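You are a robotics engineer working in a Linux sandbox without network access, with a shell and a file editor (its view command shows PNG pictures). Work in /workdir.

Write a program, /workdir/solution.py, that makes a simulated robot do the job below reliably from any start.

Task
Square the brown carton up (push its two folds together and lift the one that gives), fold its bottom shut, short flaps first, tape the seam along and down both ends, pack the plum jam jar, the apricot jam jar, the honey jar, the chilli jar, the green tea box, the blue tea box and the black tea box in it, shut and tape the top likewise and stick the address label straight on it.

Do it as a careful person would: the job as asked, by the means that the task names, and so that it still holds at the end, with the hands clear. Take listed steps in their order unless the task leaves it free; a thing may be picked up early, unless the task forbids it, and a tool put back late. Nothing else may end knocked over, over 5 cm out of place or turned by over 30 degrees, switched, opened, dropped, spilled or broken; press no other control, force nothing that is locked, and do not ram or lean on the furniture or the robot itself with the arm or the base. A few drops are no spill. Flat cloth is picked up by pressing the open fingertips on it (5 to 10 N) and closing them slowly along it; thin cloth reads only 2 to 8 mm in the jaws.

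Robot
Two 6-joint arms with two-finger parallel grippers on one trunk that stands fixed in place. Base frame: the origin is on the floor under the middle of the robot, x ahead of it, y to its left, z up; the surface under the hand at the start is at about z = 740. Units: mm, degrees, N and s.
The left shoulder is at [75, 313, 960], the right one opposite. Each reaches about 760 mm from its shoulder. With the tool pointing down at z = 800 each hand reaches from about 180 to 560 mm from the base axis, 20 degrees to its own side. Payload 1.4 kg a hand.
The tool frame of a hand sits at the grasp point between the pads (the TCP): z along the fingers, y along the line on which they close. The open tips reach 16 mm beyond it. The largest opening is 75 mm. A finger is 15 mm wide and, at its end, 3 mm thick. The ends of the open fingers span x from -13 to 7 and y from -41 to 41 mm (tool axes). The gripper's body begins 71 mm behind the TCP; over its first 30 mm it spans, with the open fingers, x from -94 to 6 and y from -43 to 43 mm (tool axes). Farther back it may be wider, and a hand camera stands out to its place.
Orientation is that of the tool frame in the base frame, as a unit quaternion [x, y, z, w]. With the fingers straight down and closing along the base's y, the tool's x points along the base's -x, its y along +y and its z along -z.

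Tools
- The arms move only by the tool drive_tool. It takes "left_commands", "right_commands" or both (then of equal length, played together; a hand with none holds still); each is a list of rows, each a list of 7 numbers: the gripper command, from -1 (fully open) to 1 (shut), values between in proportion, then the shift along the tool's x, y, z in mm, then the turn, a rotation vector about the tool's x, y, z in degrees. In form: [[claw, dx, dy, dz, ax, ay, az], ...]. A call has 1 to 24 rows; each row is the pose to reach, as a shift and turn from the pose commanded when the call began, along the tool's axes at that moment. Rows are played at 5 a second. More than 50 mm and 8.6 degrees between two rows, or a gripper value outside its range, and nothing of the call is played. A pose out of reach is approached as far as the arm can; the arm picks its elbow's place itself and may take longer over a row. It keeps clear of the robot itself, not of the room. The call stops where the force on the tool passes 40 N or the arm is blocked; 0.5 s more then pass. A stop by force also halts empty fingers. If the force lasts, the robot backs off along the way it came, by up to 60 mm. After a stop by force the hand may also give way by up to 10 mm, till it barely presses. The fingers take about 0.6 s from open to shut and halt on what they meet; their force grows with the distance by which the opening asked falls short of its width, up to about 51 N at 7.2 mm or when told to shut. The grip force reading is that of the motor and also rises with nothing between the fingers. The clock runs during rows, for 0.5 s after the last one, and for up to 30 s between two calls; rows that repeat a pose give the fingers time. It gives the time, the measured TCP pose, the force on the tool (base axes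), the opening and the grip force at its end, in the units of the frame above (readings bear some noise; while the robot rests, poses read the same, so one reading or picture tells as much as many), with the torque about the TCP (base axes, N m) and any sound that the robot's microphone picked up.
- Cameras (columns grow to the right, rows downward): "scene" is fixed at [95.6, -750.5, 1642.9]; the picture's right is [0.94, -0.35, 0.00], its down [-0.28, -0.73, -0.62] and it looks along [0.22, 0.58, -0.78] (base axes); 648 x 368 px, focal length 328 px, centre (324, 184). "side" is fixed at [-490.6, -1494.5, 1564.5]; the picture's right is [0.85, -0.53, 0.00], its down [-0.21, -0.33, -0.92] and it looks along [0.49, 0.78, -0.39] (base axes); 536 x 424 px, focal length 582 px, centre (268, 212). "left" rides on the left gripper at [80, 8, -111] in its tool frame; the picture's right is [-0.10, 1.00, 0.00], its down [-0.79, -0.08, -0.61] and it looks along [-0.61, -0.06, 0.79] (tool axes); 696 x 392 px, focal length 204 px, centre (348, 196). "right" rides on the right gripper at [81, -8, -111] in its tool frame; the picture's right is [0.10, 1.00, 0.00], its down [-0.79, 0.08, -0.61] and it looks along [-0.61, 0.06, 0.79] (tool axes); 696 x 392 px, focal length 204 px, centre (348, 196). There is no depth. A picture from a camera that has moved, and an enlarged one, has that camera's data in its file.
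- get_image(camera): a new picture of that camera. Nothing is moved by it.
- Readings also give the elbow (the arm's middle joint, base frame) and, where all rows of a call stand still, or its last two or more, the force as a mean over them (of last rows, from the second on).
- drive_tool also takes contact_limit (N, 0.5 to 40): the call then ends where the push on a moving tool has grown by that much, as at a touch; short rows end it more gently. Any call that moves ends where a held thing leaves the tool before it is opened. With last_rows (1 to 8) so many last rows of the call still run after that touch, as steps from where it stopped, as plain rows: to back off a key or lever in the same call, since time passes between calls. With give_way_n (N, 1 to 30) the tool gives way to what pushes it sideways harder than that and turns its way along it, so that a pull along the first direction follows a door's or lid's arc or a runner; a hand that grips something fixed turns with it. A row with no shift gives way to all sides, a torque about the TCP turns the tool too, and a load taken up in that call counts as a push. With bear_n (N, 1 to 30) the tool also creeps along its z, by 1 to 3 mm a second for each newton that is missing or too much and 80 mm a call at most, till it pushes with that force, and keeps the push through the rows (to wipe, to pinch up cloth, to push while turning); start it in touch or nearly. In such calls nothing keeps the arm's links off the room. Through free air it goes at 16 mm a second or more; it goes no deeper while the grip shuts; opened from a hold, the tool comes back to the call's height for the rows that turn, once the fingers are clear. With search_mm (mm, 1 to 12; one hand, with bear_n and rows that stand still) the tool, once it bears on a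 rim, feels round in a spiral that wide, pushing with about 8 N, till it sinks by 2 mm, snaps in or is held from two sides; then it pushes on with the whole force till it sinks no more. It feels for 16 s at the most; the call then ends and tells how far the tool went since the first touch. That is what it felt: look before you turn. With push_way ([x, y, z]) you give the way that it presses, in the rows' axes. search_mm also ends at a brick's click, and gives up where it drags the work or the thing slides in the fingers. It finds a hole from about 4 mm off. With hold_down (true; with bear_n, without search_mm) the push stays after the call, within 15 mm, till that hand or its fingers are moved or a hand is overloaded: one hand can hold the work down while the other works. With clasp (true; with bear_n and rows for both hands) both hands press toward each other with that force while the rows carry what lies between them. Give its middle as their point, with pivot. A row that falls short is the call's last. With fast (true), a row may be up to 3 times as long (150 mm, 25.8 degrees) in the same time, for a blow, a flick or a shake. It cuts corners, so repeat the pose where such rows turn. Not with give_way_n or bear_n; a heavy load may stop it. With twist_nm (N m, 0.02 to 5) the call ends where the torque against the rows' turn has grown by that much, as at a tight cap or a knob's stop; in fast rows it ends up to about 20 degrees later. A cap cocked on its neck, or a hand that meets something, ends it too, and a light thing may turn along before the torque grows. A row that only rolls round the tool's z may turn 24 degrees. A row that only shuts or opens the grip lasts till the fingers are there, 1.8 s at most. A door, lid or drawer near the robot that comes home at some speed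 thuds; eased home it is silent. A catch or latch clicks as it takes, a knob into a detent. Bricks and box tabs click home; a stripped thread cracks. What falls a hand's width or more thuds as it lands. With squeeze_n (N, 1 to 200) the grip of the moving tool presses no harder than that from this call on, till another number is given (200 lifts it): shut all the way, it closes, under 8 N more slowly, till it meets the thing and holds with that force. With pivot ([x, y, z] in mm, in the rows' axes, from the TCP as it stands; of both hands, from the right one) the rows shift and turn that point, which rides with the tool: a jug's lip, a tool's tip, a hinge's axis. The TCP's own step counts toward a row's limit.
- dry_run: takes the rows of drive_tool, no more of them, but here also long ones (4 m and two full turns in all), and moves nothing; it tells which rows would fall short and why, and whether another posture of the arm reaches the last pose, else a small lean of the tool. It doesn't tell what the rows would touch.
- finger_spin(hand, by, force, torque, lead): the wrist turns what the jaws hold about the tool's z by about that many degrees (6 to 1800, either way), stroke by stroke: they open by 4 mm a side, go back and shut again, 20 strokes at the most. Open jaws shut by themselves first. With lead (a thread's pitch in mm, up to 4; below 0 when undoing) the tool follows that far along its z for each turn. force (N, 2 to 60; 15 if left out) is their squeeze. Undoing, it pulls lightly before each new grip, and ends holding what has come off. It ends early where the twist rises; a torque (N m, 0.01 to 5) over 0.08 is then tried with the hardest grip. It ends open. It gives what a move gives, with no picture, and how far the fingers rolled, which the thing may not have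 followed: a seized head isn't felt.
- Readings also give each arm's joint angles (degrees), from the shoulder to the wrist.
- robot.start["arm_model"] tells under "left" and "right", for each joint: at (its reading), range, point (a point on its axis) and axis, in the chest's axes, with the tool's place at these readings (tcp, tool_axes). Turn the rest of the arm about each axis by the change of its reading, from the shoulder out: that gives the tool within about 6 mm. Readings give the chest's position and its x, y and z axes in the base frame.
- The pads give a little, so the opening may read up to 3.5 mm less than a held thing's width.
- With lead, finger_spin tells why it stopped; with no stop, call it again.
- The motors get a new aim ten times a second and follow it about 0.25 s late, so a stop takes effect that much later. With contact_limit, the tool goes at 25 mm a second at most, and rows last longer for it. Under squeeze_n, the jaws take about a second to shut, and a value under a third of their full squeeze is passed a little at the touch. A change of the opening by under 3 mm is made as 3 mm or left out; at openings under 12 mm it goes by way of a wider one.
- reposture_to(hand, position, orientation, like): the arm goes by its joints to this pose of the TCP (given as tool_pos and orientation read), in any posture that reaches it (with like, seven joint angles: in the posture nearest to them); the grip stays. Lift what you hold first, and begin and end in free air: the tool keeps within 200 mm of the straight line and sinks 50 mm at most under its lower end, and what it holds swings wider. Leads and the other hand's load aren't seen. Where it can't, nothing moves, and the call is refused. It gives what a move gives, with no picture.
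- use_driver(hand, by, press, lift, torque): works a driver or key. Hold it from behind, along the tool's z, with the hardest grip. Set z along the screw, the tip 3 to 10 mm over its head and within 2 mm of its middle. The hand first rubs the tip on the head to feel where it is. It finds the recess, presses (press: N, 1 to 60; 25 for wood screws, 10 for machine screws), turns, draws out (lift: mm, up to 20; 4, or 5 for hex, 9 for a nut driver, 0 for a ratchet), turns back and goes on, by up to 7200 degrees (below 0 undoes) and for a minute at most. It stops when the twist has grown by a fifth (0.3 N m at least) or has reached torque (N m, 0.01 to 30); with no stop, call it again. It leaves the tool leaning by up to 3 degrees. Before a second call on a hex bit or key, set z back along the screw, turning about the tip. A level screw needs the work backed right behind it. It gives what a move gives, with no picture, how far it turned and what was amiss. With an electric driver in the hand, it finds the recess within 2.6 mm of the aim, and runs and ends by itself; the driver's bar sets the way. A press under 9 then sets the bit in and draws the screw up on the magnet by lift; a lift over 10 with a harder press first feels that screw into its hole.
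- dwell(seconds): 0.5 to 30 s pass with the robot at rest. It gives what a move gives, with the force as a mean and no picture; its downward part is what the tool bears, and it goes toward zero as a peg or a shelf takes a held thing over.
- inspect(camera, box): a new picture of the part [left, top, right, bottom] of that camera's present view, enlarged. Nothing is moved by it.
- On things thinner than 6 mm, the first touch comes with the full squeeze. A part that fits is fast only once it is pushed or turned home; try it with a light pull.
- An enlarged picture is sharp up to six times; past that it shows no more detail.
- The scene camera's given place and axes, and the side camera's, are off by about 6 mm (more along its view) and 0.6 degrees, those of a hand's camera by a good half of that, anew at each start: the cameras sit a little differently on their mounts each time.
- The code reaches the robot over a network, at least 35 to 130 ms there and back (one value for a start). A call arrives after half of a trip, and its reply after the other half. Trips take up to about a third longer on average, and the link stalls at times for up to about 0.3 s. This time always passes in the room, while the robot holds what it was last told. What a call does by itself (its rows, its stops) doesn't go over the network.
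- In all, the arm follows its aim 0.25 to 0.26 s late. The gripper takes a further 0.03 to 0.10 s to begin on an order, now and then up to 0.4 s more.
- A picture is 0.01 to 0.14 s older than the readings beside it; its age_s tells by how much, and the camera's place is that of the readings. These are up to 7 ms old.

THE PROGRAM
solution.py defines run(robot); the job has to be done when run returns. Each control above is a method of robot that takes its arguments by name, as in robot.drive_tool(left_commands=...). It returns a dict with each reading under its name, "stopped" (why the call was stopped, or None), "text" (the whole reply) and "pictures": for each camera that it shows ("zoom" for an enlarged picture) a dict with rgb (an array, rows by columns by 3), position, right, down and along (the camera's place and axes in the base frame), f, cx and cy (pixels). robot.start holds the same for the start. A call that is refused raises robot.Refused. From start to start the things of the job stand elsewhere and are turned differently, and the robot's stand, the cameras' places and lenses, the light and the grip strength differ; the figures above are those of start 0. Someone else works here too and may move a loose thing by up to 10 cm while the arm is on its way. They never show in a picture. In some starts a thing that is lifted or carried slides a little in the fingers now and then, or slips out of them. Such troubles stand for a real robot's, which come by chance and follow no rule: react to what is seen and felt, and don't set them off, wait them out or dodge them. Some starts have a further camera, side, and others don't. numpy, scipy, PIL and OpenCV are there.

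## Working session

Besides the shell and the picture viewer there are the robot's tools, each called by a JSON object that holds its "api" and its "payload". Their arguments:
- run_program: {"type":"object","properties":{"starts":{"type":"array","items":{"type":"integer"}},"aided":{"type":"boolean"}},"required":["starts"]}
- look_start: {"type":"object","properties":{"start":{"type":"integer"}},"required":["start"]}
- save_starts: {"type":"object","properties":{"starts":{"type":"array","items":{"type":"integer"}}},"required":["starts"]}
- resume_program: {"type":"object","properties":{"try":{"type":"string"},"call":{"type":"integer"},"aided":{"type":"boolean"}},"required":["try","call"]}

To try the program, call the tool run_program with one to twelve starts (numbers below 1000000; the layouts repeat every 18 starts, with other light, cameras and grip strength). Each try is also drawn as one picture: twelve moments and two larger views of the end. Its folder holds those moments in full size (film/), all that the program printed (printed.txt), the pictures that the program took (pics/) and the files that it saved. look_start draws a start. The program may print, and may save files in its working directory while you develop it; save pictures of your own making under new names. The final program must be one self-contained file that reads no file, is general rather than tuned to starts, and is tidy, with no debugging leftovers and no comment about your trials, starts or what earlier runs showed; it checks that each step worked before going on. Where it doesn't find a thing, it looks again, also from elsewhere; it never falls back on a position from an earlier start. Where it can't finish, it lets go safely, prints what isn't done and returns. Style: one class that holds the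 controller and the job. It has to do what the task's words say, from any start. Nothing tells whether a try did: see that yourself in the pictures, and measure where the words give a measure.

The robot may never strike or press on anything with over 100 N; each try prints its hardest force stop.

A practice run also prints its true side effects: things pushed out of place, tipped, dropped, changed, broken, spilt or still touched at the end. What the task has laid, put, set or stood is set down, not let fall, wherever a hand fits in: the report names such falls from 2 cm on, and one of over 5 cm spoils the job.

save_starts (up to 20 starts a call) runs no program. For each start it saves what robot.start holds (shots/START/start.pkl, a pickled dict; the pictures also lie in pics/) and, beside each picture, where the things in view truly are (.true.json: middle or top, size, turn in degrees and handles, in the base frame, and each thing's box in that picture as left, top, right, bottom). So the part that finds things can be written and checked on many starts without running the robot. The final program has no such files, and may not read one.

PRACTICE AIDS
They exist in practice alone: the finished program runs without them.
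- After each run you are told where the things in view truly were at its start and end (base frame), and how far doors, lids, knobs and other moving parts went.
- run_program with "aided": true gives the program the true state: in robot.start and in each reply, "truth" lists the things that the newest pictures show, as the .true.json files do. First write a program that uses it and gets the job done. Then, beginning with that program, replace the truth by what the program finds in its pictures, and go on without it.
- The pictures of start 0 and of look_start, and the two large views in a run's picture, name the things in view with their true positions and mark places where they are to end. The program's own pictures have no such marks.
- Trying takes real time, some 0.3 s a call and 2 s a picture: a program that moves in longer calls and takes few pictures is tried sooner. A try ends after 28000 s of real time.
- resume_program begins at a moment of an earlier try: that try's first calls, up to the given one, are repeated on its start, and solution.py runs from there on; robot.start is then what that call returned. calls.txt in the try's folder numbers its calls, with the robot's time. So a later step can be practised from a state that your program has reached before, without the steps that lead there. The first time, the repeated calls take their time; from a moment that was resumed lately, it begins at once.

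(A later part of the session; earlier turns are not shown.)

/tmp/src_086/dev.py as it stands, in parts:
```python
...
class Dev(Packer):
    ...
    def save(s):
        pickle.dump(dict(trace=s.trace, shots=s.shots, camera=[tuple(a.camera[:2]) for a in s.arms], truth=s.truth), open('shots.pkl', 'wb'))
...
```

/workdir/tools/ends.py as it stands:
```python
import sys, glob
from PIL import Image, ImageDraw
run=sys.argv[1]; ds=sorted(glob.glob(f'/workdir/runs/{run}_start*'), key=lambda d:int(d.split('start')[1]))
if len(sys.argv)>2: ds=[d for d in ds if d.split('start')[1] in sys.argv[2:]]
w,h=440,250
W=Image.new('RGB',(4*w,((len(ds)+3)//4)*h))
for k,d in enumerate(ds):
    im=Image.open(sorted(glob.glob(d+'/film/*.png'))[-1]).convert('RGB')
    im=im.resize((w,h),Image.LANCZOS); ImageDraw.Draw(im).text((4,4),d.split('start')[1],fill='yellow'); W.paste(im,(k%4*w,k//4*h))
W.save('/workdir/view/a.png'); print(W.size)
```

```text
truly, at the start (base frame, mm): brown carton middle [340.0, -42.0, 742.0], turned -74.0 degrees; plum jam jar middle [339.0, 149.0, 771.0], turned -44.0 degrees; brown carton inside top [297.0, -54.0, 828.0], turned -74.0 degrees; apricot jam jar middle [302.0, 310.0, 771.0], turned 149.0 degrees; honey jar middle [528.0, 222.0, 771.0], turned 53.0 degrees; chilli jar middle [422.0, 285.0, 771.0], turned -80.0 degrees; green tea box middle [441.0, 155.0, 774.0], turned -108.0 degrees; blue tea box middle [619.0, 256.0, 774.0], turned 93.0 degrees; black tea box middle [574.0, 5.0, 774.0], turned -152.0 degrees; address label middle [339.0, -589.0, 815.0], turned -91.0 degrees; brown carton front bottom flap middle [249.0, -68.0, 742.0], turned to 0.0 degrees (shut 90.0, open 0.0); brown carton left wall middle [330.0, -8.0, 749.0], turned to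 2.0 degrees (shut 90.0, open 0.0); brown carton left bottom flap middle [244.0, -33.0, 749.0], turned to 0.0 degrees (shut 90.0, open 0.0); brown carton back wall middle [386.0, -206.0, 752.0], turned to 178.0 degrees (shut 90.0, open 0.0); brown carton back bottom flap middle [296.0, -231.0, 752.0], turned to 0.0 degrees (shut 90.0, open 0.0); brown carton front top flap middle [430.0, -17.0, 742.0], turned to 0.0 degrees (shut 90.0, open 0.0)
truly, at the end (base frame, mm): brown carton middle [318.0, -52.0, 792.0], turned 92.0 degrees; plum jam jar middle [367.0, -115.0, 778.0], turned 47.0 degrees; brown carton inside top [405.0, -49.0, 748.0], turned 92.0 degrees; apricot jam jar middle [461.0, -109.0, 778.0], turned -77.0 degrees; honey jar middle [458.0, 2.0, 778.0], turned 133.0 degrees; chilli jar middle [408.0, 43.0, 778.0], turned -91.0 degrees; green tea box middle [458.0, -56.0, 777.0], turned -178.0 degrees; blue tea box middle [374.0, -3.0, 781.0], turned -179.0 degrees; black tea box middle [356.0, -57.0, 777.0], turned 2.0 degrees; address label middle [359.0, -44.0, 845.0], turned 4.0 degrees; brown carton left top flap middle [406.0, -125.0, 839.0], turned to 89.9 degrees (shut 90.0, open 0.0); brown carton left wall middle [409.0, -168.0, 792.0], turned to 88.3 degrees (shut 90.0, open 0.0); red tape gun middle [448.0, -398.0, 769.0], turned 7.0 degrees; brown carton front top flap middle [361.0, -50.0, 843.0], turned to 90.1 degrees (shut 90.0, open 0.0); brown carton right wall middle [401.0, 76.0, 792.0], turned to 88.3 degrees (shut 90.0, open 0.0); brown carton left bottom flap middle [406.0, -125.0, 745.0], turned to 89.7 degrees (shut 90.0, open 0.0)
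truly, parts that move: brown carton front bottom flap turns from 90 (shut) to 0 (open) degrees: 0 at the start, 0 to 90.3 on the way, 90 at the end; brown carton left wall turns from 90 (shut) to 0 (open) degrees: 2 at the start, 2 to 135 on the way, 88.3 at the end; brown carton left bottom flap turns from 90 (shut) to 0 (open) degrees: 0 at the start, -0.7 to 132 on the way, 89.7 at the end; brown carton back wall turns from 90 (shut) to 0 (open) degrees: 178 at the start, 45 to 178 on the way, 91.7 at the end; brown carton back bottom flap turns from 90 (shut) to 0 (open) degrees: 0 at the start, 0 to 90.3 on the way, 90 at the end; brown carton front top flap turns from 90 (shut) to 0 (open) degrees: 0 at the start, 0 to 90.3 on the way, 90.1 at the end; brown carton right bottom flap turns from 90 (shut) to 0 (open) degrees: -0 at the start, -0.2 to 127.4 on the way, 89.7 at the end; brown carton right wall turns from 90 (shut) to 0 (open) degrees: 2 at the start, 2 to 135 on the way, 88.3 at the end
Trying again: a good is not as it was.
The carton is packed, taped and labelled.

start 127: the program ran to its end; ended at 1451 s after 671 calls; force stops 0; side effects: none; picture: runs/086_start127/film.png
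truly, at the start (base frame, mm): plum jam jar middle [213.0, 329.0, 771.0], turned -35.0 degrees; brown carton inside top [318.0, 170.0, 828.0], turned -90.0 degrees; apricot jam jar middle [521.0, 484.0, 771.0], turned 170.0 degrees; honey jar middle [236.0, 524.0, 771.0], turned -123.0 degrees; chilli jar middle [415.0, 521.0, 771.0], turned 153.0 degrees; green tea box middle [472.0, 347.0, 774.0], turned -115.0 degrees; blue tea box middle [248.0, 419.0, 774.0], turned 156.0 degrees; black tea box middle [352.0, 324.0, 774.0], turned 82.0 degrees; address label middle [413.0, -355.0, 815.0], turned -90.0 degrees; brown carton back bottom flap middle [269.0, 0.0, 752.0], turned to 0.0 degrees (shut 90.0, open 0.0); brown carton back wall middle [363.0, 0.0, 752.0], turned to 178.0 degrees (shut 90.0, open 0.0); brown carton front bottom flap middle [269.0, 170.0, 742.0], turned to 0.0 degrees (shut 90.0, open 0.0); brown carton left bottom flap middle [273.0, 205.0, 749.0], turned to 0.0 degrees (shut 90.0, open 0.0); brown carton back top flap middle [457.0, 0.0, 752.0], turned to 0.0 degrees (shut 90.0, open 0.0); brown carton left wall middle [363.0, 205.0, 749.0], turned to 2.0 degrees (shut 90.0, open 0.0); brown carton front top flap middle [457.0, 170.0, 742.0], turned to 0.0 degrees (shut 90.0, open 0.0)
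truly, at the end (base frame, mm): brown carton middle [329.0, 8.0, 792.0], turned 93.0 degrees; plum jam jar middle [471.0, 71.0, 778.0], turned -177.0 degrees; brown carton inside top [416.0, 12.0, 748.0], turned 93.0 degrees; apricot jam jar middle [415.0, 94.0, 778.0], turned -51.0 degrees; honey jar middle [364.0, -44.0, 778.0], turned -145.0 degrees; chilli jar middle [465.0, -38.0, 778.0], turned 53.0 degrees; green tea box middle [371.0, 11.0, 777.0], turned -178.0 degrees; blue tea box middle [463.0, 16.0, 777.0], turned 2.0 degrees; black tea box middle [369.0, 63.0, 781.0], turned -178.0 degrees; address label middle [374.0, 14.0, 845.0], turned 3.0 degrees; label feeder middle [438.0, -340.0, 777.0], turned -83.0 degrees; red tape gun middle [381.0, -214.0, 769.0], turned -3.0 degrees; brown carton right top flap middle [412.0, 90.0, 839.0], turned to 89.8 degrees (shut 90.0, open 0.0); brown carton right wall middle [410.0, 134.0, 792.0], turned to 90.1 degrees (shut 90.0, open 0.0); brown carton left wall middle [422.0, -110.0, 792.0], turned to 90.1 degrees (shut 90.0, open 0.0); brown carton left top flap middle [420.0, -67.0, 839.0], turned to 89.8 degrees (shut 90.0, open 0.0)
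truly, parts that move: brown carton back bottom flap turns from 90 (shut) to 0 (open) degrees: 0 at the start, 0 to 90.3 on the way, 90 at the end; brown carton back wall turns from 90 (shut) to 0 (open) degrees: 178 at the start, 45 to 178 on the way, 89.9 at the end; brown carton front bottom flap turns from 90 (shut) to 0 (open) degrees: 0 at the start, 0 to 90.3 on the way, 90 at the end; brown carton left bottom flap turns from 90 (shut) to 0 (open) degrees: 0 at the start, 0 to 134.7 on the way, 89.7 at the end; brown carton back top flap turns from 90 (shut) to 0 (open) degrees: 0 at the start, -1.1 to 90.3 on the way, 90 at the end; brown carton left wall turns from 90 (shut) to 0 (open) degrees: 2 at the start, 2 to 135 on the way, 90.1 at the end; brown carton front top flap turns from 90 (shut) to 0 (open) degrees: 0 at the start, 0 to 90.3 on the way, 90.1 at the end; brown carton left top flap turns from 90 (shut) to 0 (open) degrees: 0 at the start, 0 to 109.4 on the way, 89.8 at the end
Trying again: stopped in row 3 (left hand): the held thing left the tool; the commanded pose is now the measured one.
The carton is packed, taped and labelled.

start 128: the program ran to its end; ended at 1431 s after 702 calls; force stops 0; side effects: none; picture: runs/086_start128/film.png
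truly, at the start (base frame, mm): plum jam jar middle [420.0, 466.0, 771.0], turned -136.0 degrees; brown carton inside top [418.0, 120.0, 828.0], turned -90.0 degrees; apricot jam jar middle [299.0, 348.0, 771.0], turned 68.0 degrees; honey jar middle [637.0, 310.0, 771.0], turned -25.0 degrees; chilli jar middle [461.0, 327.0, 771.0], turned 172.0 degrees; green tea box middle [546.0, 477.0, 774.0], turned -180.0 degrees; blue tea box middle [309.0, 432.0, 774.0], turned -3.0 degrees; black tea box middle [541.0, 305.0, 774.0], turned 89.0 degrees; address label middle [513.0, -405.0, 815.0], turned -90.0 degrees; brown carton back bottom flap middle [369.0, -50.0, 752.0], turned to 0.0 degrees (shut 90.0, open 0.0); brown carton front bottom flap middle [369.0, 120.0, 742.0], turned to 0.0 degrees (shut 90.0, open 0.0); brown carton left bottom flap middle [373.0, 155.0, 749.0], turned to 0.0 degrees (shut 90.0, open 0.0); brown carton right bottom flap middle [373.0, -85.0, 745.0], turned to -0.0 degrees (shut 90.0, open 0.0); brown carton back wall middle [463.0, -50.0, 752.0], turned to 178.0 degrees (shut 90.0, open 0.0); brown carton left wall middle [463.0, 155.0, 749.0], turned to 2.0 degrees (shut 90.0, open 0.0); brown carton right wall middle [463.0, -85.0, 745.0], turned to 2.0 degrees (shut 90.0, open 0.0)
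truly, at the end (base frame, mm): brown carton middle [329.0, -43.0, 792.0], turned 92.0 degrees; plum jam jar middle [366.0, -99.0, 778.0], turned -53.0 degrees; brown carton inside top [416.0, -41.0, 748.0], turned 92.0 degrees; apricot jam jar middle [468.0, -91.0, 778.0], turned -30.0 degrees; honey jar middle [463.0, 19.0, 778.0], turned -30.0 degrees; chilli jar middle [414.0, 50.0, 778.0], turned 100.0 degrees; green tea box middle [372.0, 12.0, 781.0], turned -179.0 degrees; blue tea box middle [462.0, -40.0, 777.0], turned -177.0 degrees; black tea box middle [368.0, -43.0, 777.0], turned -180.0 degrees; address label middle [372.0, -34.0, 845.0], turned 2.0 degrees; brown carton left top flap middle [417.0, -118.0, 839.0], turned to 89.9 degrees (shut 90.0, open 0.0); brown carton left wall middle [419.0, -161.0, 792.0], turned to 88.7 degrees (shut 90.0, open 0.0); red tape gun middle [473.0, -267.0, 769.0], turned -1.0 degrees; brown carton front top flap middle [372.0, -42.0, 843.0], turned to 90.2 degrees (shut 90.0, open 0.0); brown carton right wall middle [412.0, 83.0, 792.0], turned to 88.7 degrees (shut 90.0, open 0.0); label feeder middle [539.0, -405.0, 777.0], turned -90.0 degrees
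truly, parts that move: brown carton back bottom flap turns from 90 (shut) to 0 (open) degrees: 0 at the start, 0 to 90.3 on the way, 90 at the end; brown carton front bottom flap turns from 90 (shut) to 0 (open) degrees: 0 at the start, 0 to 90.3 on the way, 90 at the end; brown carton left bottom flap turns from 90 (shut) to 0 (open) degrees: 0 at the start, -0.7 to 132.5 on the way, 89.7 at the end; brown carton right bottom flap turns from 90 (shut) to 0 (open) degrees: -0 at the start, -0.1 to 126.8 on the way, 89.7 at the end; brown carton back wall turns from 90 (shut) to 0 (open) degrees: 178 at the start, 45 to 178 on the way, 91.3 at the end; brown carton left wall turns from 90 (shut) to 0 (open) degrees: 2 at the start, 2 to 135 on the way, 88.7 at the end; brown carton right wall turns from 90 (shut) to 0 (open) degrees: 2 at the start, 2 to 135 on the way, 88.7 at the end; brown carton back top flap turns from 90 (shut) to 0 (open) degrees: 0 at the start, -0.6 to 90.3 on the way, 90 at the end
The carton is packed, taped and labelled.

start 129: the program ran to its end; ended at 1761 s after 813 calls; force stops 0; side effects: none; picture: runs/086_start129/film.png
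truly, at the start (base frame, mm): brown carton middle [433.0, 60.0, 742.0], turned -69.0 degrees; plum jam jar middle [577.0, 293.0, 771.0], turned -9.0 degrees; brown carton inside top [391.0, 44.0, 828.0], turned -69.0 degrees; apricot jam jar middle [367.0, 268.0, 771.0], turned -163.0 degrees; honey jar middle [648.0, 29.0, 771.0], turned -112.0 degrees; chilli jar middle [445.0, 300.0, 771.0], turned 47.0 degrees; green tea box middle [702.0, 288.0, 774.0], turned 160.0 degrees; blue tea box middle [409.0, 435.0, 774.0], turned -131.0 degrees; black tea box middle [600.0, 420.0, 774.0], turned -43.0 degrees; address label middle [502.0, -470.0, 815.0], turned -82.0 degrees; label feeder middle [528.0, -467.0, 777.0], turned -82.0 degrees; brown carton left wall middle [420.0, 93.0, 749.0], turned to 2.0 degrees (shut 90.0, open 0.0); red tape gun middle [495.0, -274.0, 769.0], turned -10.0 degrees; brown carton left top flap middle [504.0, 126.0, 749.0], turned to 0.0 degrees (shut 90.0, open 0.0); brown carton left bottom flap middle [336.0, 60.0, 749.0], turned to 0.0 degrees (shut 90.0, open 0.0); brown carton right bottom flap middle [424.0, -163.0, 745.0], turned to -0.0 degrees (shut 90.0, open 0.0)
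truly, at the end (base frame, mm): brown carton middle [328.0, -57.0, 792.0], turned 92.0 degrees; plum jam jar middle [459.0, 3.0, 778.0], turned 63.0 degrees; brown carton inside top [415.0, -54.0, 748.0], turned 92.0 degrees; apricot jam jar middle [471.0, -110.0, 778.0], turned -85.0 degrees; honey jar middle [419.0, 32.0, 778.0], turned 10.0 degrees; chilli jar middle [377.0, -114.0, 778.0], turned -6.0 degrees; green tea box middle [375.0, -2.0, 781.0], turned 2.0 degrees; blue tea box middle [465.0, -53.0, 777.0], turned 2.0 degrees; black tea box middle [374.0, -59.0, 777.0], turned 2.0 degrees; address label middle [378.0, -55.0, 845.0], turned 2.0 degrees; brown carton left top flap middle [417.0, -132.0, 839.0], turned to 89.9 degrees (shut 90.0, open 0.0); brown carton left wall middle [419.0, -175.0, 792.0], turned to 89.1 degrees (shut 90.0, open 0.0); brown carton front top flap middle [372.0, -56.0, 843.0], turned to 90.1 degrees (shut 90.0, open 0.0); red tape gun middle [493.0, -274.0, 769.0], turned -10.0 degrees; brown carton left bottom flap middle [417.0, -132.0, 745.0], turned to 89.7 degrees (shut 90.0, open 0.0); brown carton right wall middle [411.0, 69.0, 792.0], turned to 89.1 degrees (shut 90.0, open 0.0)
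truly, parts that move: brown carton left wall turns from 90 (shut) to 0 (open) degrees: 2 at the start, 2 to 135 on the way, 89.1 at the end; brown carton left top flap turns from 90 (shut) to 0 (open) degrees: 0 at the start, 0 to 109.4 on the way, 89.9 at the end; brown carton left bottom flap turns from 90 (shut) to 0 (open) degrees: 0 at the start, 0 to 134.6 on the way, 89.7 at the end; brown carton right bottom flap turns from 90 (shut) to 0 (open) degrees: -0 at the start, -0 to 127.6 on the way, 89.7 at the end; brown carton back bottom flap turns from 90 (shut) to 0 (open) degrees: 0 at the start, 0 to 90.3 on the way, 90 at the end; brown carton back wall turns from 90 (shut) to 0 (open) degrees: 178 at the start, 45 to 178 on the way, 90.9 at the end; brown carton front bottom flap turns from 90 (shut) to 0 (open) degrees: 0 at the start, 0 to 90.3 on the way, 90 at the end; brown carton back top flap turns from 90 (shut) to 0 (open) degrees: 0 at the start, -0.7 to 90.3 on the way, 90 at the end
Trying again: the carton doesn't stay square.
Trying again: a good is not as it was.
The carton is packed, taped and labelled.

start 131: the program ran to its end; ended at 1468 s after 667 calls; force stops 0; side effects: none; picture: runs/086_start131/film.png
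truly, at the start (base frame, mm): brown carton middle [422.0, 103.0, 742.0], turned -85.0 degrees; plum jam jar middle [363.0, 280.0, 771.0], turned -54.0 degrees; brown carton inside top [378.0, 100.0, 828.0], turned -85.0 degrees; apricot jam jar middle [374.0, 532.0, 771.0], turned -110.0 degrees; honey jar middle [360.0, 376.0, 771.0], turned 129.0 degrees; chilli jar middle [446.0, 463.0, 771.0], turned 93.0 degrees; green tea box middle [550.0, 292.0, 774.0], turned -44.0 degrees; blue tea box middle [444.0, 362.0, 774.0], turned 90.0 degrees; black tea box middle [555.0, 452.0, 774.0], turned -94.0 degrees; address label middle [466.0, -423.0, 815.0], turned -110.0 degrees; brown carton front bottom flap middle [329.0, 95.0, 742.0], turned to 0.0 degrees (shut 90.0, open 0.0); brown carton left bottom flap middle [330.0, 131.0, 749.0], turned to 0.0 degrees (shut 90.0, open 0.0); brown carton back bottom flap middle [343.0, -74.0, 752.0], turned to 0.0 degrees (shut 90.0, open 0.0); brown carton left wall middle [419.0, 138.0, 749.0], turned to 2.0 degrees (shut 90.0, open 0.0); brown carton back wall middle [437.0, -66.0, 752.0], turned to 178.0 degrees (shut 90.0, open 0.0); brown carton front top flap middle [516.0, 112.0, 742.0], turned to 0.0 degrees (shut 90.0, open 0.0)
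truly, at the end (base frame, mm): brown carton middle [328.0, -32.0, 792.0], turned 91.0 degrees; plum jam jar middle [466.0, -83.0, 778.0], turned 56.0 degrees; brown carton inside top [415.0, -31.0, 748.0], turned 91.0 degrees; apricot jam jar middle [362.0, -91.0, 778.0], turned -54.0 degrees; honey jar middle [460.0, 26.0, 778.0], turned 180.0 degrees; chilli jar middle [414.0, 60.0, 778.0], turned -123.0 degrees; green tea box middle [368.0, 22.0, 781.0], turned -179.0 degrees; blue tea box middle [459.0, -30.0, 777.0], turned 2.0 degrees; black tea box middle [368.0, -37.0, 777.0], turned 1.0 degrees; address label middle [372.0, -33.0, 845.0], turned 1.0 degrees; brown carton left top flap middle [415.0, -108.0, 839.0], turned to 89.9 degrees (shut 90.0, open 0.0); brown carton left wall middle [416.0, -151.0, 792.0], turned to 88.5 degrees (shut 90.0, open 0.0); label feeder middle [490.0, -432.0, 777.0], turned -110.0 degrees; red tape gun middle [483.0, -255.0, 769.0], turned 1.0 degrees; brown carton right wall middle [413.0, 93.0, 792.0], turned to 88.5 degrees (shut 90.0, open 0.0); brown carton front top flap middle [371.0, -32.0, 843.0], turned to 90.1 degrees (shut 90.0, open 0.0)
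truly, parts that move: brown carton front bottom flap turns from 90 (shut) to 0 (open) degrees: 0 at the start, 0 to 90.3 on the way, 90 at the end; brown carton left bottom flap turns from 90 (shut) to 0 (open) degrees: 0 at the start, 0 to 136.3 on the way, 89.7 at the end; brown carton back bottom flap turns from 90 (shut) to 0 (open) degrees: 0 at the start, 0 to 90.3 on the way, 90 at the end; brown carton left wall turns from 90 (shut) to 0 (open) degrees: 2 at the start, 2 to 135 on the way, 88.5 at the end; brown carton back wall turns from 90 (shut) to 0 (open) degrees: 178 at the start, 45 to 178 on the way, 91.5 at the end; brown carton front top flap turns from 90 (shut) to 0 (open) degrees: 0 at the start, 0 to 90.3 on the way, 90.1 at the end; brown carton right bottom flap turns from 90 (shut) to 0 (open) degrees: -0 at the start, -0 to 127.5 on the way, 89.9 at the end; brown carton back top flap turns from 90 (shut) to 0 (open) degrees: 0 at the start, -1 to 90.3 on the way, 90 at the end
The carton is packed, taped and labelled.

start 132: the program ran to its end; ended at 1479 s after 725 calls; force stops 0; side effects: none; picture: runs/086_start132/film.png
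truly, at the start (base frame, mm): brown carton middle [402.0, -50.0, 742.0], turned -75.0 degrees; plum jam jar middle [447.0, 350.0, 771.0], turned -53.0 degrees; brown carton inside top [359.0, -62.0, 828.0], turned -75.0 degrees; apricot jam jar middle [338.0, 151.0, 771.0], turned -28.0 degrees; honey jar middle [434.0, 145.0, 771.0], turned 171.0 degrees; chilli jar middle [620.0, 211.0, 771.0], turned 113.0 degrees; green tea box middle [277.0, 284.0, 774.0], turned -137.0 degrees; blue tea box middle [560.0, 71.0, 774.0], turned 40.0 degrees; black tea box middle [411.0, 245.0, 774.0], turned 14.0 degrees; address label middle [400.0, -599.0, 815.0], turned -92.0 degrees; brown carton left bottom flap middle [306.0, -40.0, 749.0], turned to 0.0 degrees (shut 90.0, open 0.0); brown carton front bottom flap middle [311.0, -75.0, 742.0], turned to 0.0 degrees (shut 90.0, open 0.0); brown carton left wall middle [393.0, -16.0, 749.0], turned to 2.0 degrees (shut 90.0, open 0.0); brown carton back bottom flap middle [355.0, -239.0, 752.0], turned to 0.0 degrees (shut 90.0, open 0.0); brown carton right bottom flap middle [368.0, -272.0, 745.0], turned to -0.0 degrees (shut 90.0, open 0.0); brown carton back wall middle [446.0, -214.0, 752.0], turned to 178.0 degrees (shut 90.0, open 0.0)
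truly, at the end (base frame, mm): brown carton middle [338.0, -54.0, 792.0], turned 91.0 degrees; plum jam jar middle [379.0, -119.0, 778.0], turned 49.0 degrees; brown carton inside top [425.0, -52.0, 748.0], turned 91.0 degrees; apricot jam jar middle [482.0, -113.0, 778.0], turned 150.0 degrees; honey jar middle [426.0, 30.0, 778.0], turned 63.0 degrees; chilli jar middle [471.0, 0.0, 778.0], turned 129.0 degrees; green tea box middle [483.0, -58.0, 777.0], turned 2.0 degrees; blue tea box middle [370.0, -10.0, 781.0], turned 1.0 degrees; black tea box middle [376.0, -62.0, 777.0], turned 1.0 degrees; address label middle [388.0, -51.0, 845.0], turned 1.0 degrees; brown carton left top flap middle [426.0, -129.0, 839.0], turned to 89.8 degrees (shut 90.0, open 0.0); brown carton left wall middle [427.0, -172.0, 792.0], turned to 88.7 degrees (shut 90.0, open 0.0); red tape gun middle [403.0, -426.0, 769.0], turned -3.0 degrees; brown carton front top flap middle [381.0, -53.0, 843.0], turned to 90.1 degrees (shut 90.0, open 0.0); brown carton right wall middle [423.0, 71.0, 792.0], turned to 88.7 degrees (shut 90.0, open 0.0); brown carton left bottom flap middle [426.0, -129.0, 745.0], turned to 89.7 degrees (shut 90.0, open 0.0)
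truly, parts that move: brown carton left bottom flap turns from 90 (shut) to 0 (open) degrees: 0 at the start, -0.1 to 136.7 on the way, 89.7 at the end; brown carton front bottom flap turns from 90 (shut) to 0 (open) degrees: 0 at the start, 0 to 90.3 on the way, 90 at the end; brown carton left wall turns from 90 (shut) to 0 (open) degrees: 2 at the start, 2 to 135 on the way, 88.7 at the end; brown carton back bottom flap turns from 90 (shut) to 0 (open) degrees: 0 at the start, 0 to 90.3 on the way, 90 at the end; brown carton right bottom flap turns from 90 (shut) to 0 (open) degrees: -0 at the start, -0 to 128.2 on the way, 89.7 at the end; brown carton back wall turns from 90 (shut) to 0 (open) degrees: 178 at the start, 45 to 178 on the way, 91.3 at the end; brown carton back top flap turns from 90 (shut) to 0 (open) degrees: 0 at the start, -1.3 to 90.3 on the way, 90 at the end; brown carton front top flap turns from 90 (shut) to 0 (open) degrees: 0 at the start, 0 to 90.3 on the way, 90.1 at the end
The carton is packed, taped and labelled.
```

```bash
cd /workdir && diff solution.py /tmp/solution_086.py && echo same && python tools/ends.py 086 && ls view/a.png && wc -l solution.py && ls runs | tail -20
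```

```text
same
(1760, 750)
view/a.png
2197 solution.py
085_start112
085_start113
085_start114
085_start115
085_start116
085_start117
085_start118
085_start119
086_start120
086_start121
086_start122
086_start123
086_start124
086_start125
086_start126
086_start127
086_start128
086_start129
086_start131
086_start132
```

View /workdir/view/a.png

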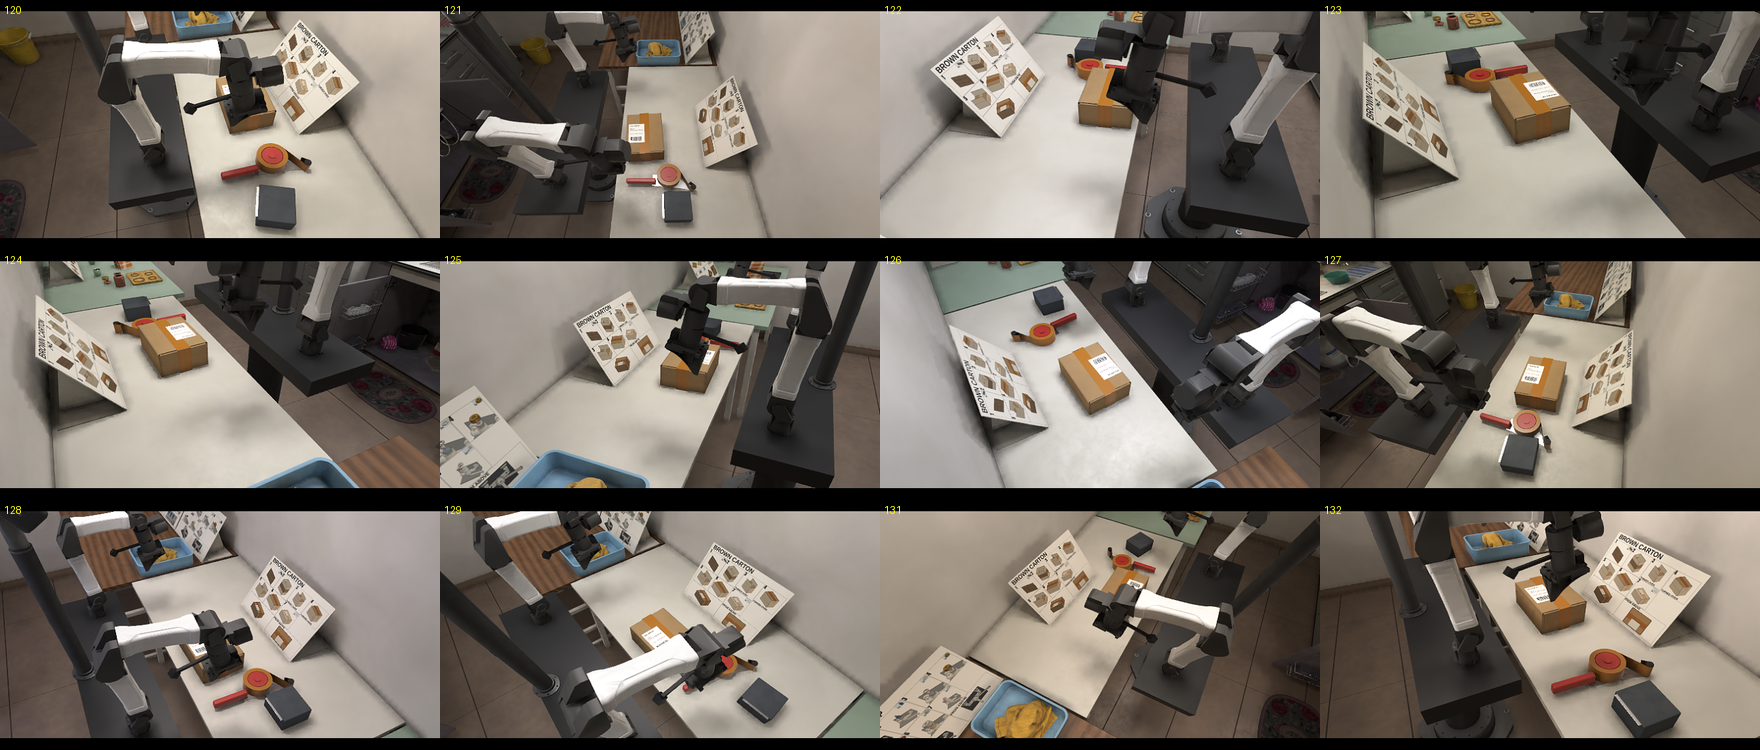

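```bash
cd /workdir && cat tools/ends.py; ls runs/086_start120 runs/086_start120/film; for d in runs/086_start*; do echo "== $d"; cat $d/printed.txt | tail -12; done
```

```text
import sys, glob
from PIL import Image, ImageDraw
run=sys.argv[1]; ds=sorted(glob.glob(f'/workdir/runs/{run}_start*'), key=lambda d:int(d.split('start')[1]))
if len(sys.argv)>2: ds=[d for d in ds if d.split('start')[1] in sys.argv[2:]]
w,h=440,250
W=Image.new('RGB',(4*w,((len(ds)+3)//4)*h))
for k,d in enumerate(ds):
    im=Image.open(sorted(glob.glob(d+'/film/*.png'))[-1]).convert('RGB')
    im=im.resize((w,h),Image.LANCZOS); ImageDraw.Draw(im).text((4,4),d.split('start')[1],fill='yellow'); W.paste(im,(k%4*w,k//4*h))
W.save('/workdir/view/a.png'); print(W.size)
runs/086_start120:
calls.txt
film
film.png
pics
printed.txt
solution.py

runs/086_start120/film:
00_0s.png
01_50s.png
02_92s.png
03_156s.png
04_223s.png
05_368s.png
06_508s.png
07_748s.png
08_874s.png
09_1085s.png
10_1273s.png
11_1516s.png
== runs/086_start120
The carton is packed, taped and labelled.
== runs/086_start121
Trying again: stopped in row 1 (left hand): the held thing left the tool; the commanded pose is now the measured one.
Trying again: a good doesn't go down into its place.
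The carton is packed, taped and labelled.
== runs/086_start122
Trying again: a good is not as it was.
The carton is packed, taped and labelled.
== runs/086_start123
Trying again: a good is not as it was.
The carton is packed, taped and labelled.
== runs/086_start124
Trying again: the carton doesn't open.
Trying again: stopped in row 3 (left hand): the held thing left the tool; the commanded pose is now the measured one.
Trying again: a good has left the left hand.
Trying again: a good is not as it was.
The carton is packed, taped and labelled.
== runs/086_start125
The carton is packed, taped and labelled.
== runs/086_start126
Trying again: a good is not as it was.
The carton is packed, taped and labelled.
== runs/086_start127
Trying again: stopped in row 3 (left hand): the held thing left the tool; the commanded pose is now the measured one.
The carton is packed, taped and labelled.
== runs/086_start128
The carton is packed, taped and labelled.
== runs/086_start129
Trying again: the carton doesn't stay square.
Trying again: a good is not as it was.
The carton is packed, taped and labelled.
== runs/086_start131
The carton is packed, taped and labelled.
== runs/086_start132
The carton is packed, taped and labelled.
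```

```bash
cd /workdir && python -c "
from PIL import Image
im=Image.open('runs/086_start120/film.png'); print(im.size)"; ls runs/086_start120/pics | tail -8
```

```text
(1280, 1000)
765_left.json
765_left.png
768_left.json
768_left.png
791_left.json
791_left.png
794_right.json
794_right.png
```

View /workdir/runs/086_start120/film.png

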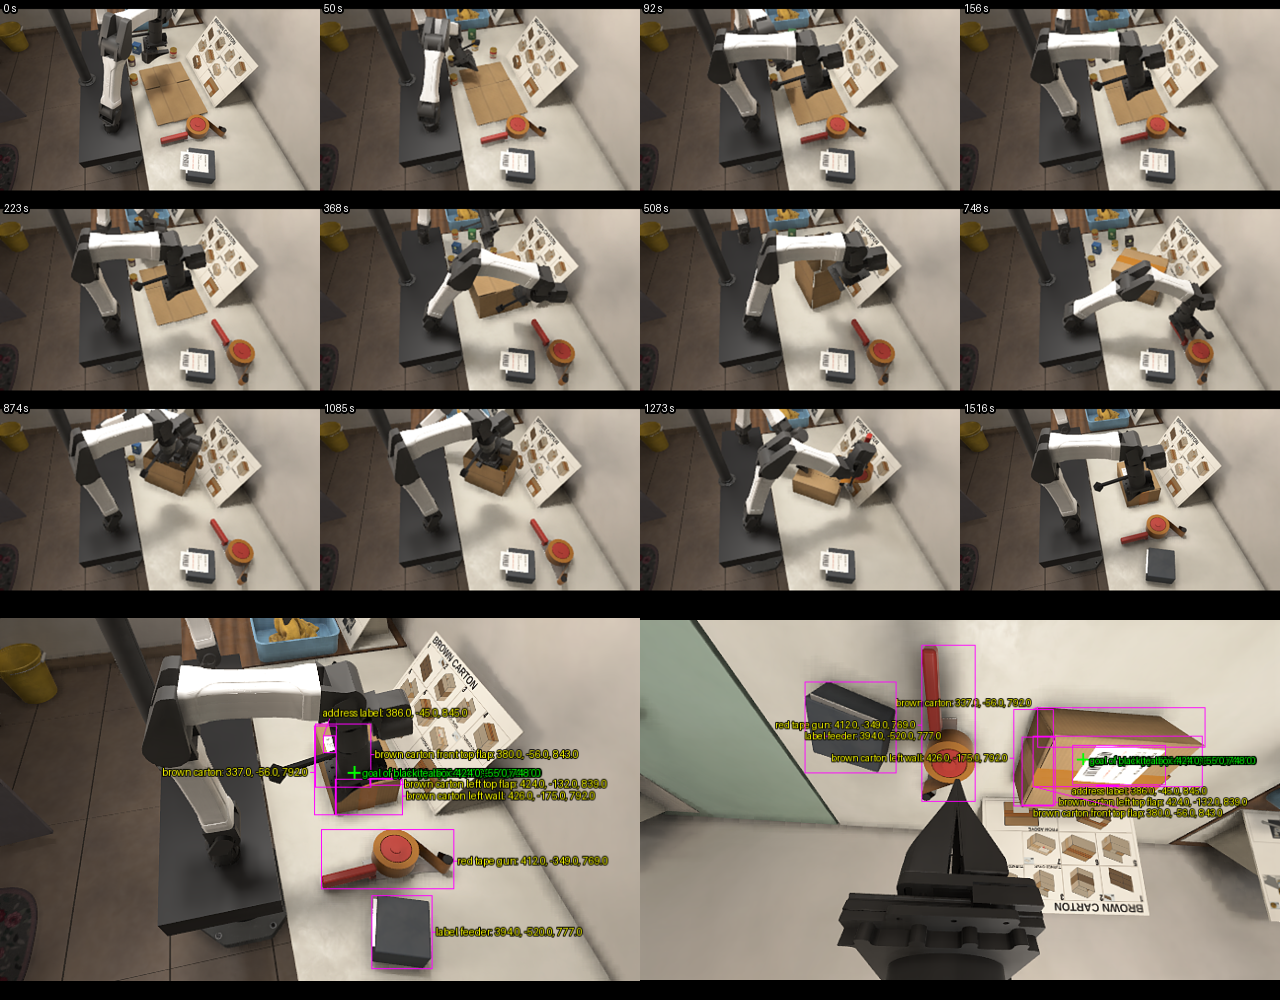

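```bash
cd /workdir && cat > /tmp/lastpics.py <<'E'
import glob, sys
from PIL import Image, ImageDraw
ds=sorted(glob.glob('/workdir/runs/086_start*'), key=lambda d:int(d.split('start')[1]))
for part,name in ((ds[:6],'a'),(ds[6:],'b')):
    w,h=480,392
    W=Image.new('RGB',(4*w,3*h))
    for k,d in enumerate(part):
        for j,c in enumerate(('left','right')):
            f=sorted(glob.glob(d+f'/pics/*_{c}.png'), key=lambda s:int(s.split('/')[-1].split('_')[0]))[-1]
            im=Image.open(f).convert('RGB').rotate(180)
            im=im.crop((108,0,588,392))
            ImageDraw.Draw(im).text((4,4),d.split('start')[1]+' '+f.split('/')[-1],fill='yellow')
            W.paste(im,((k%2*2+j)*w,k//2*h))
    W.save(f'/workdir/view/{name}.png')
E
python /tmp/lastpics.py
```

```text
(no output)
```

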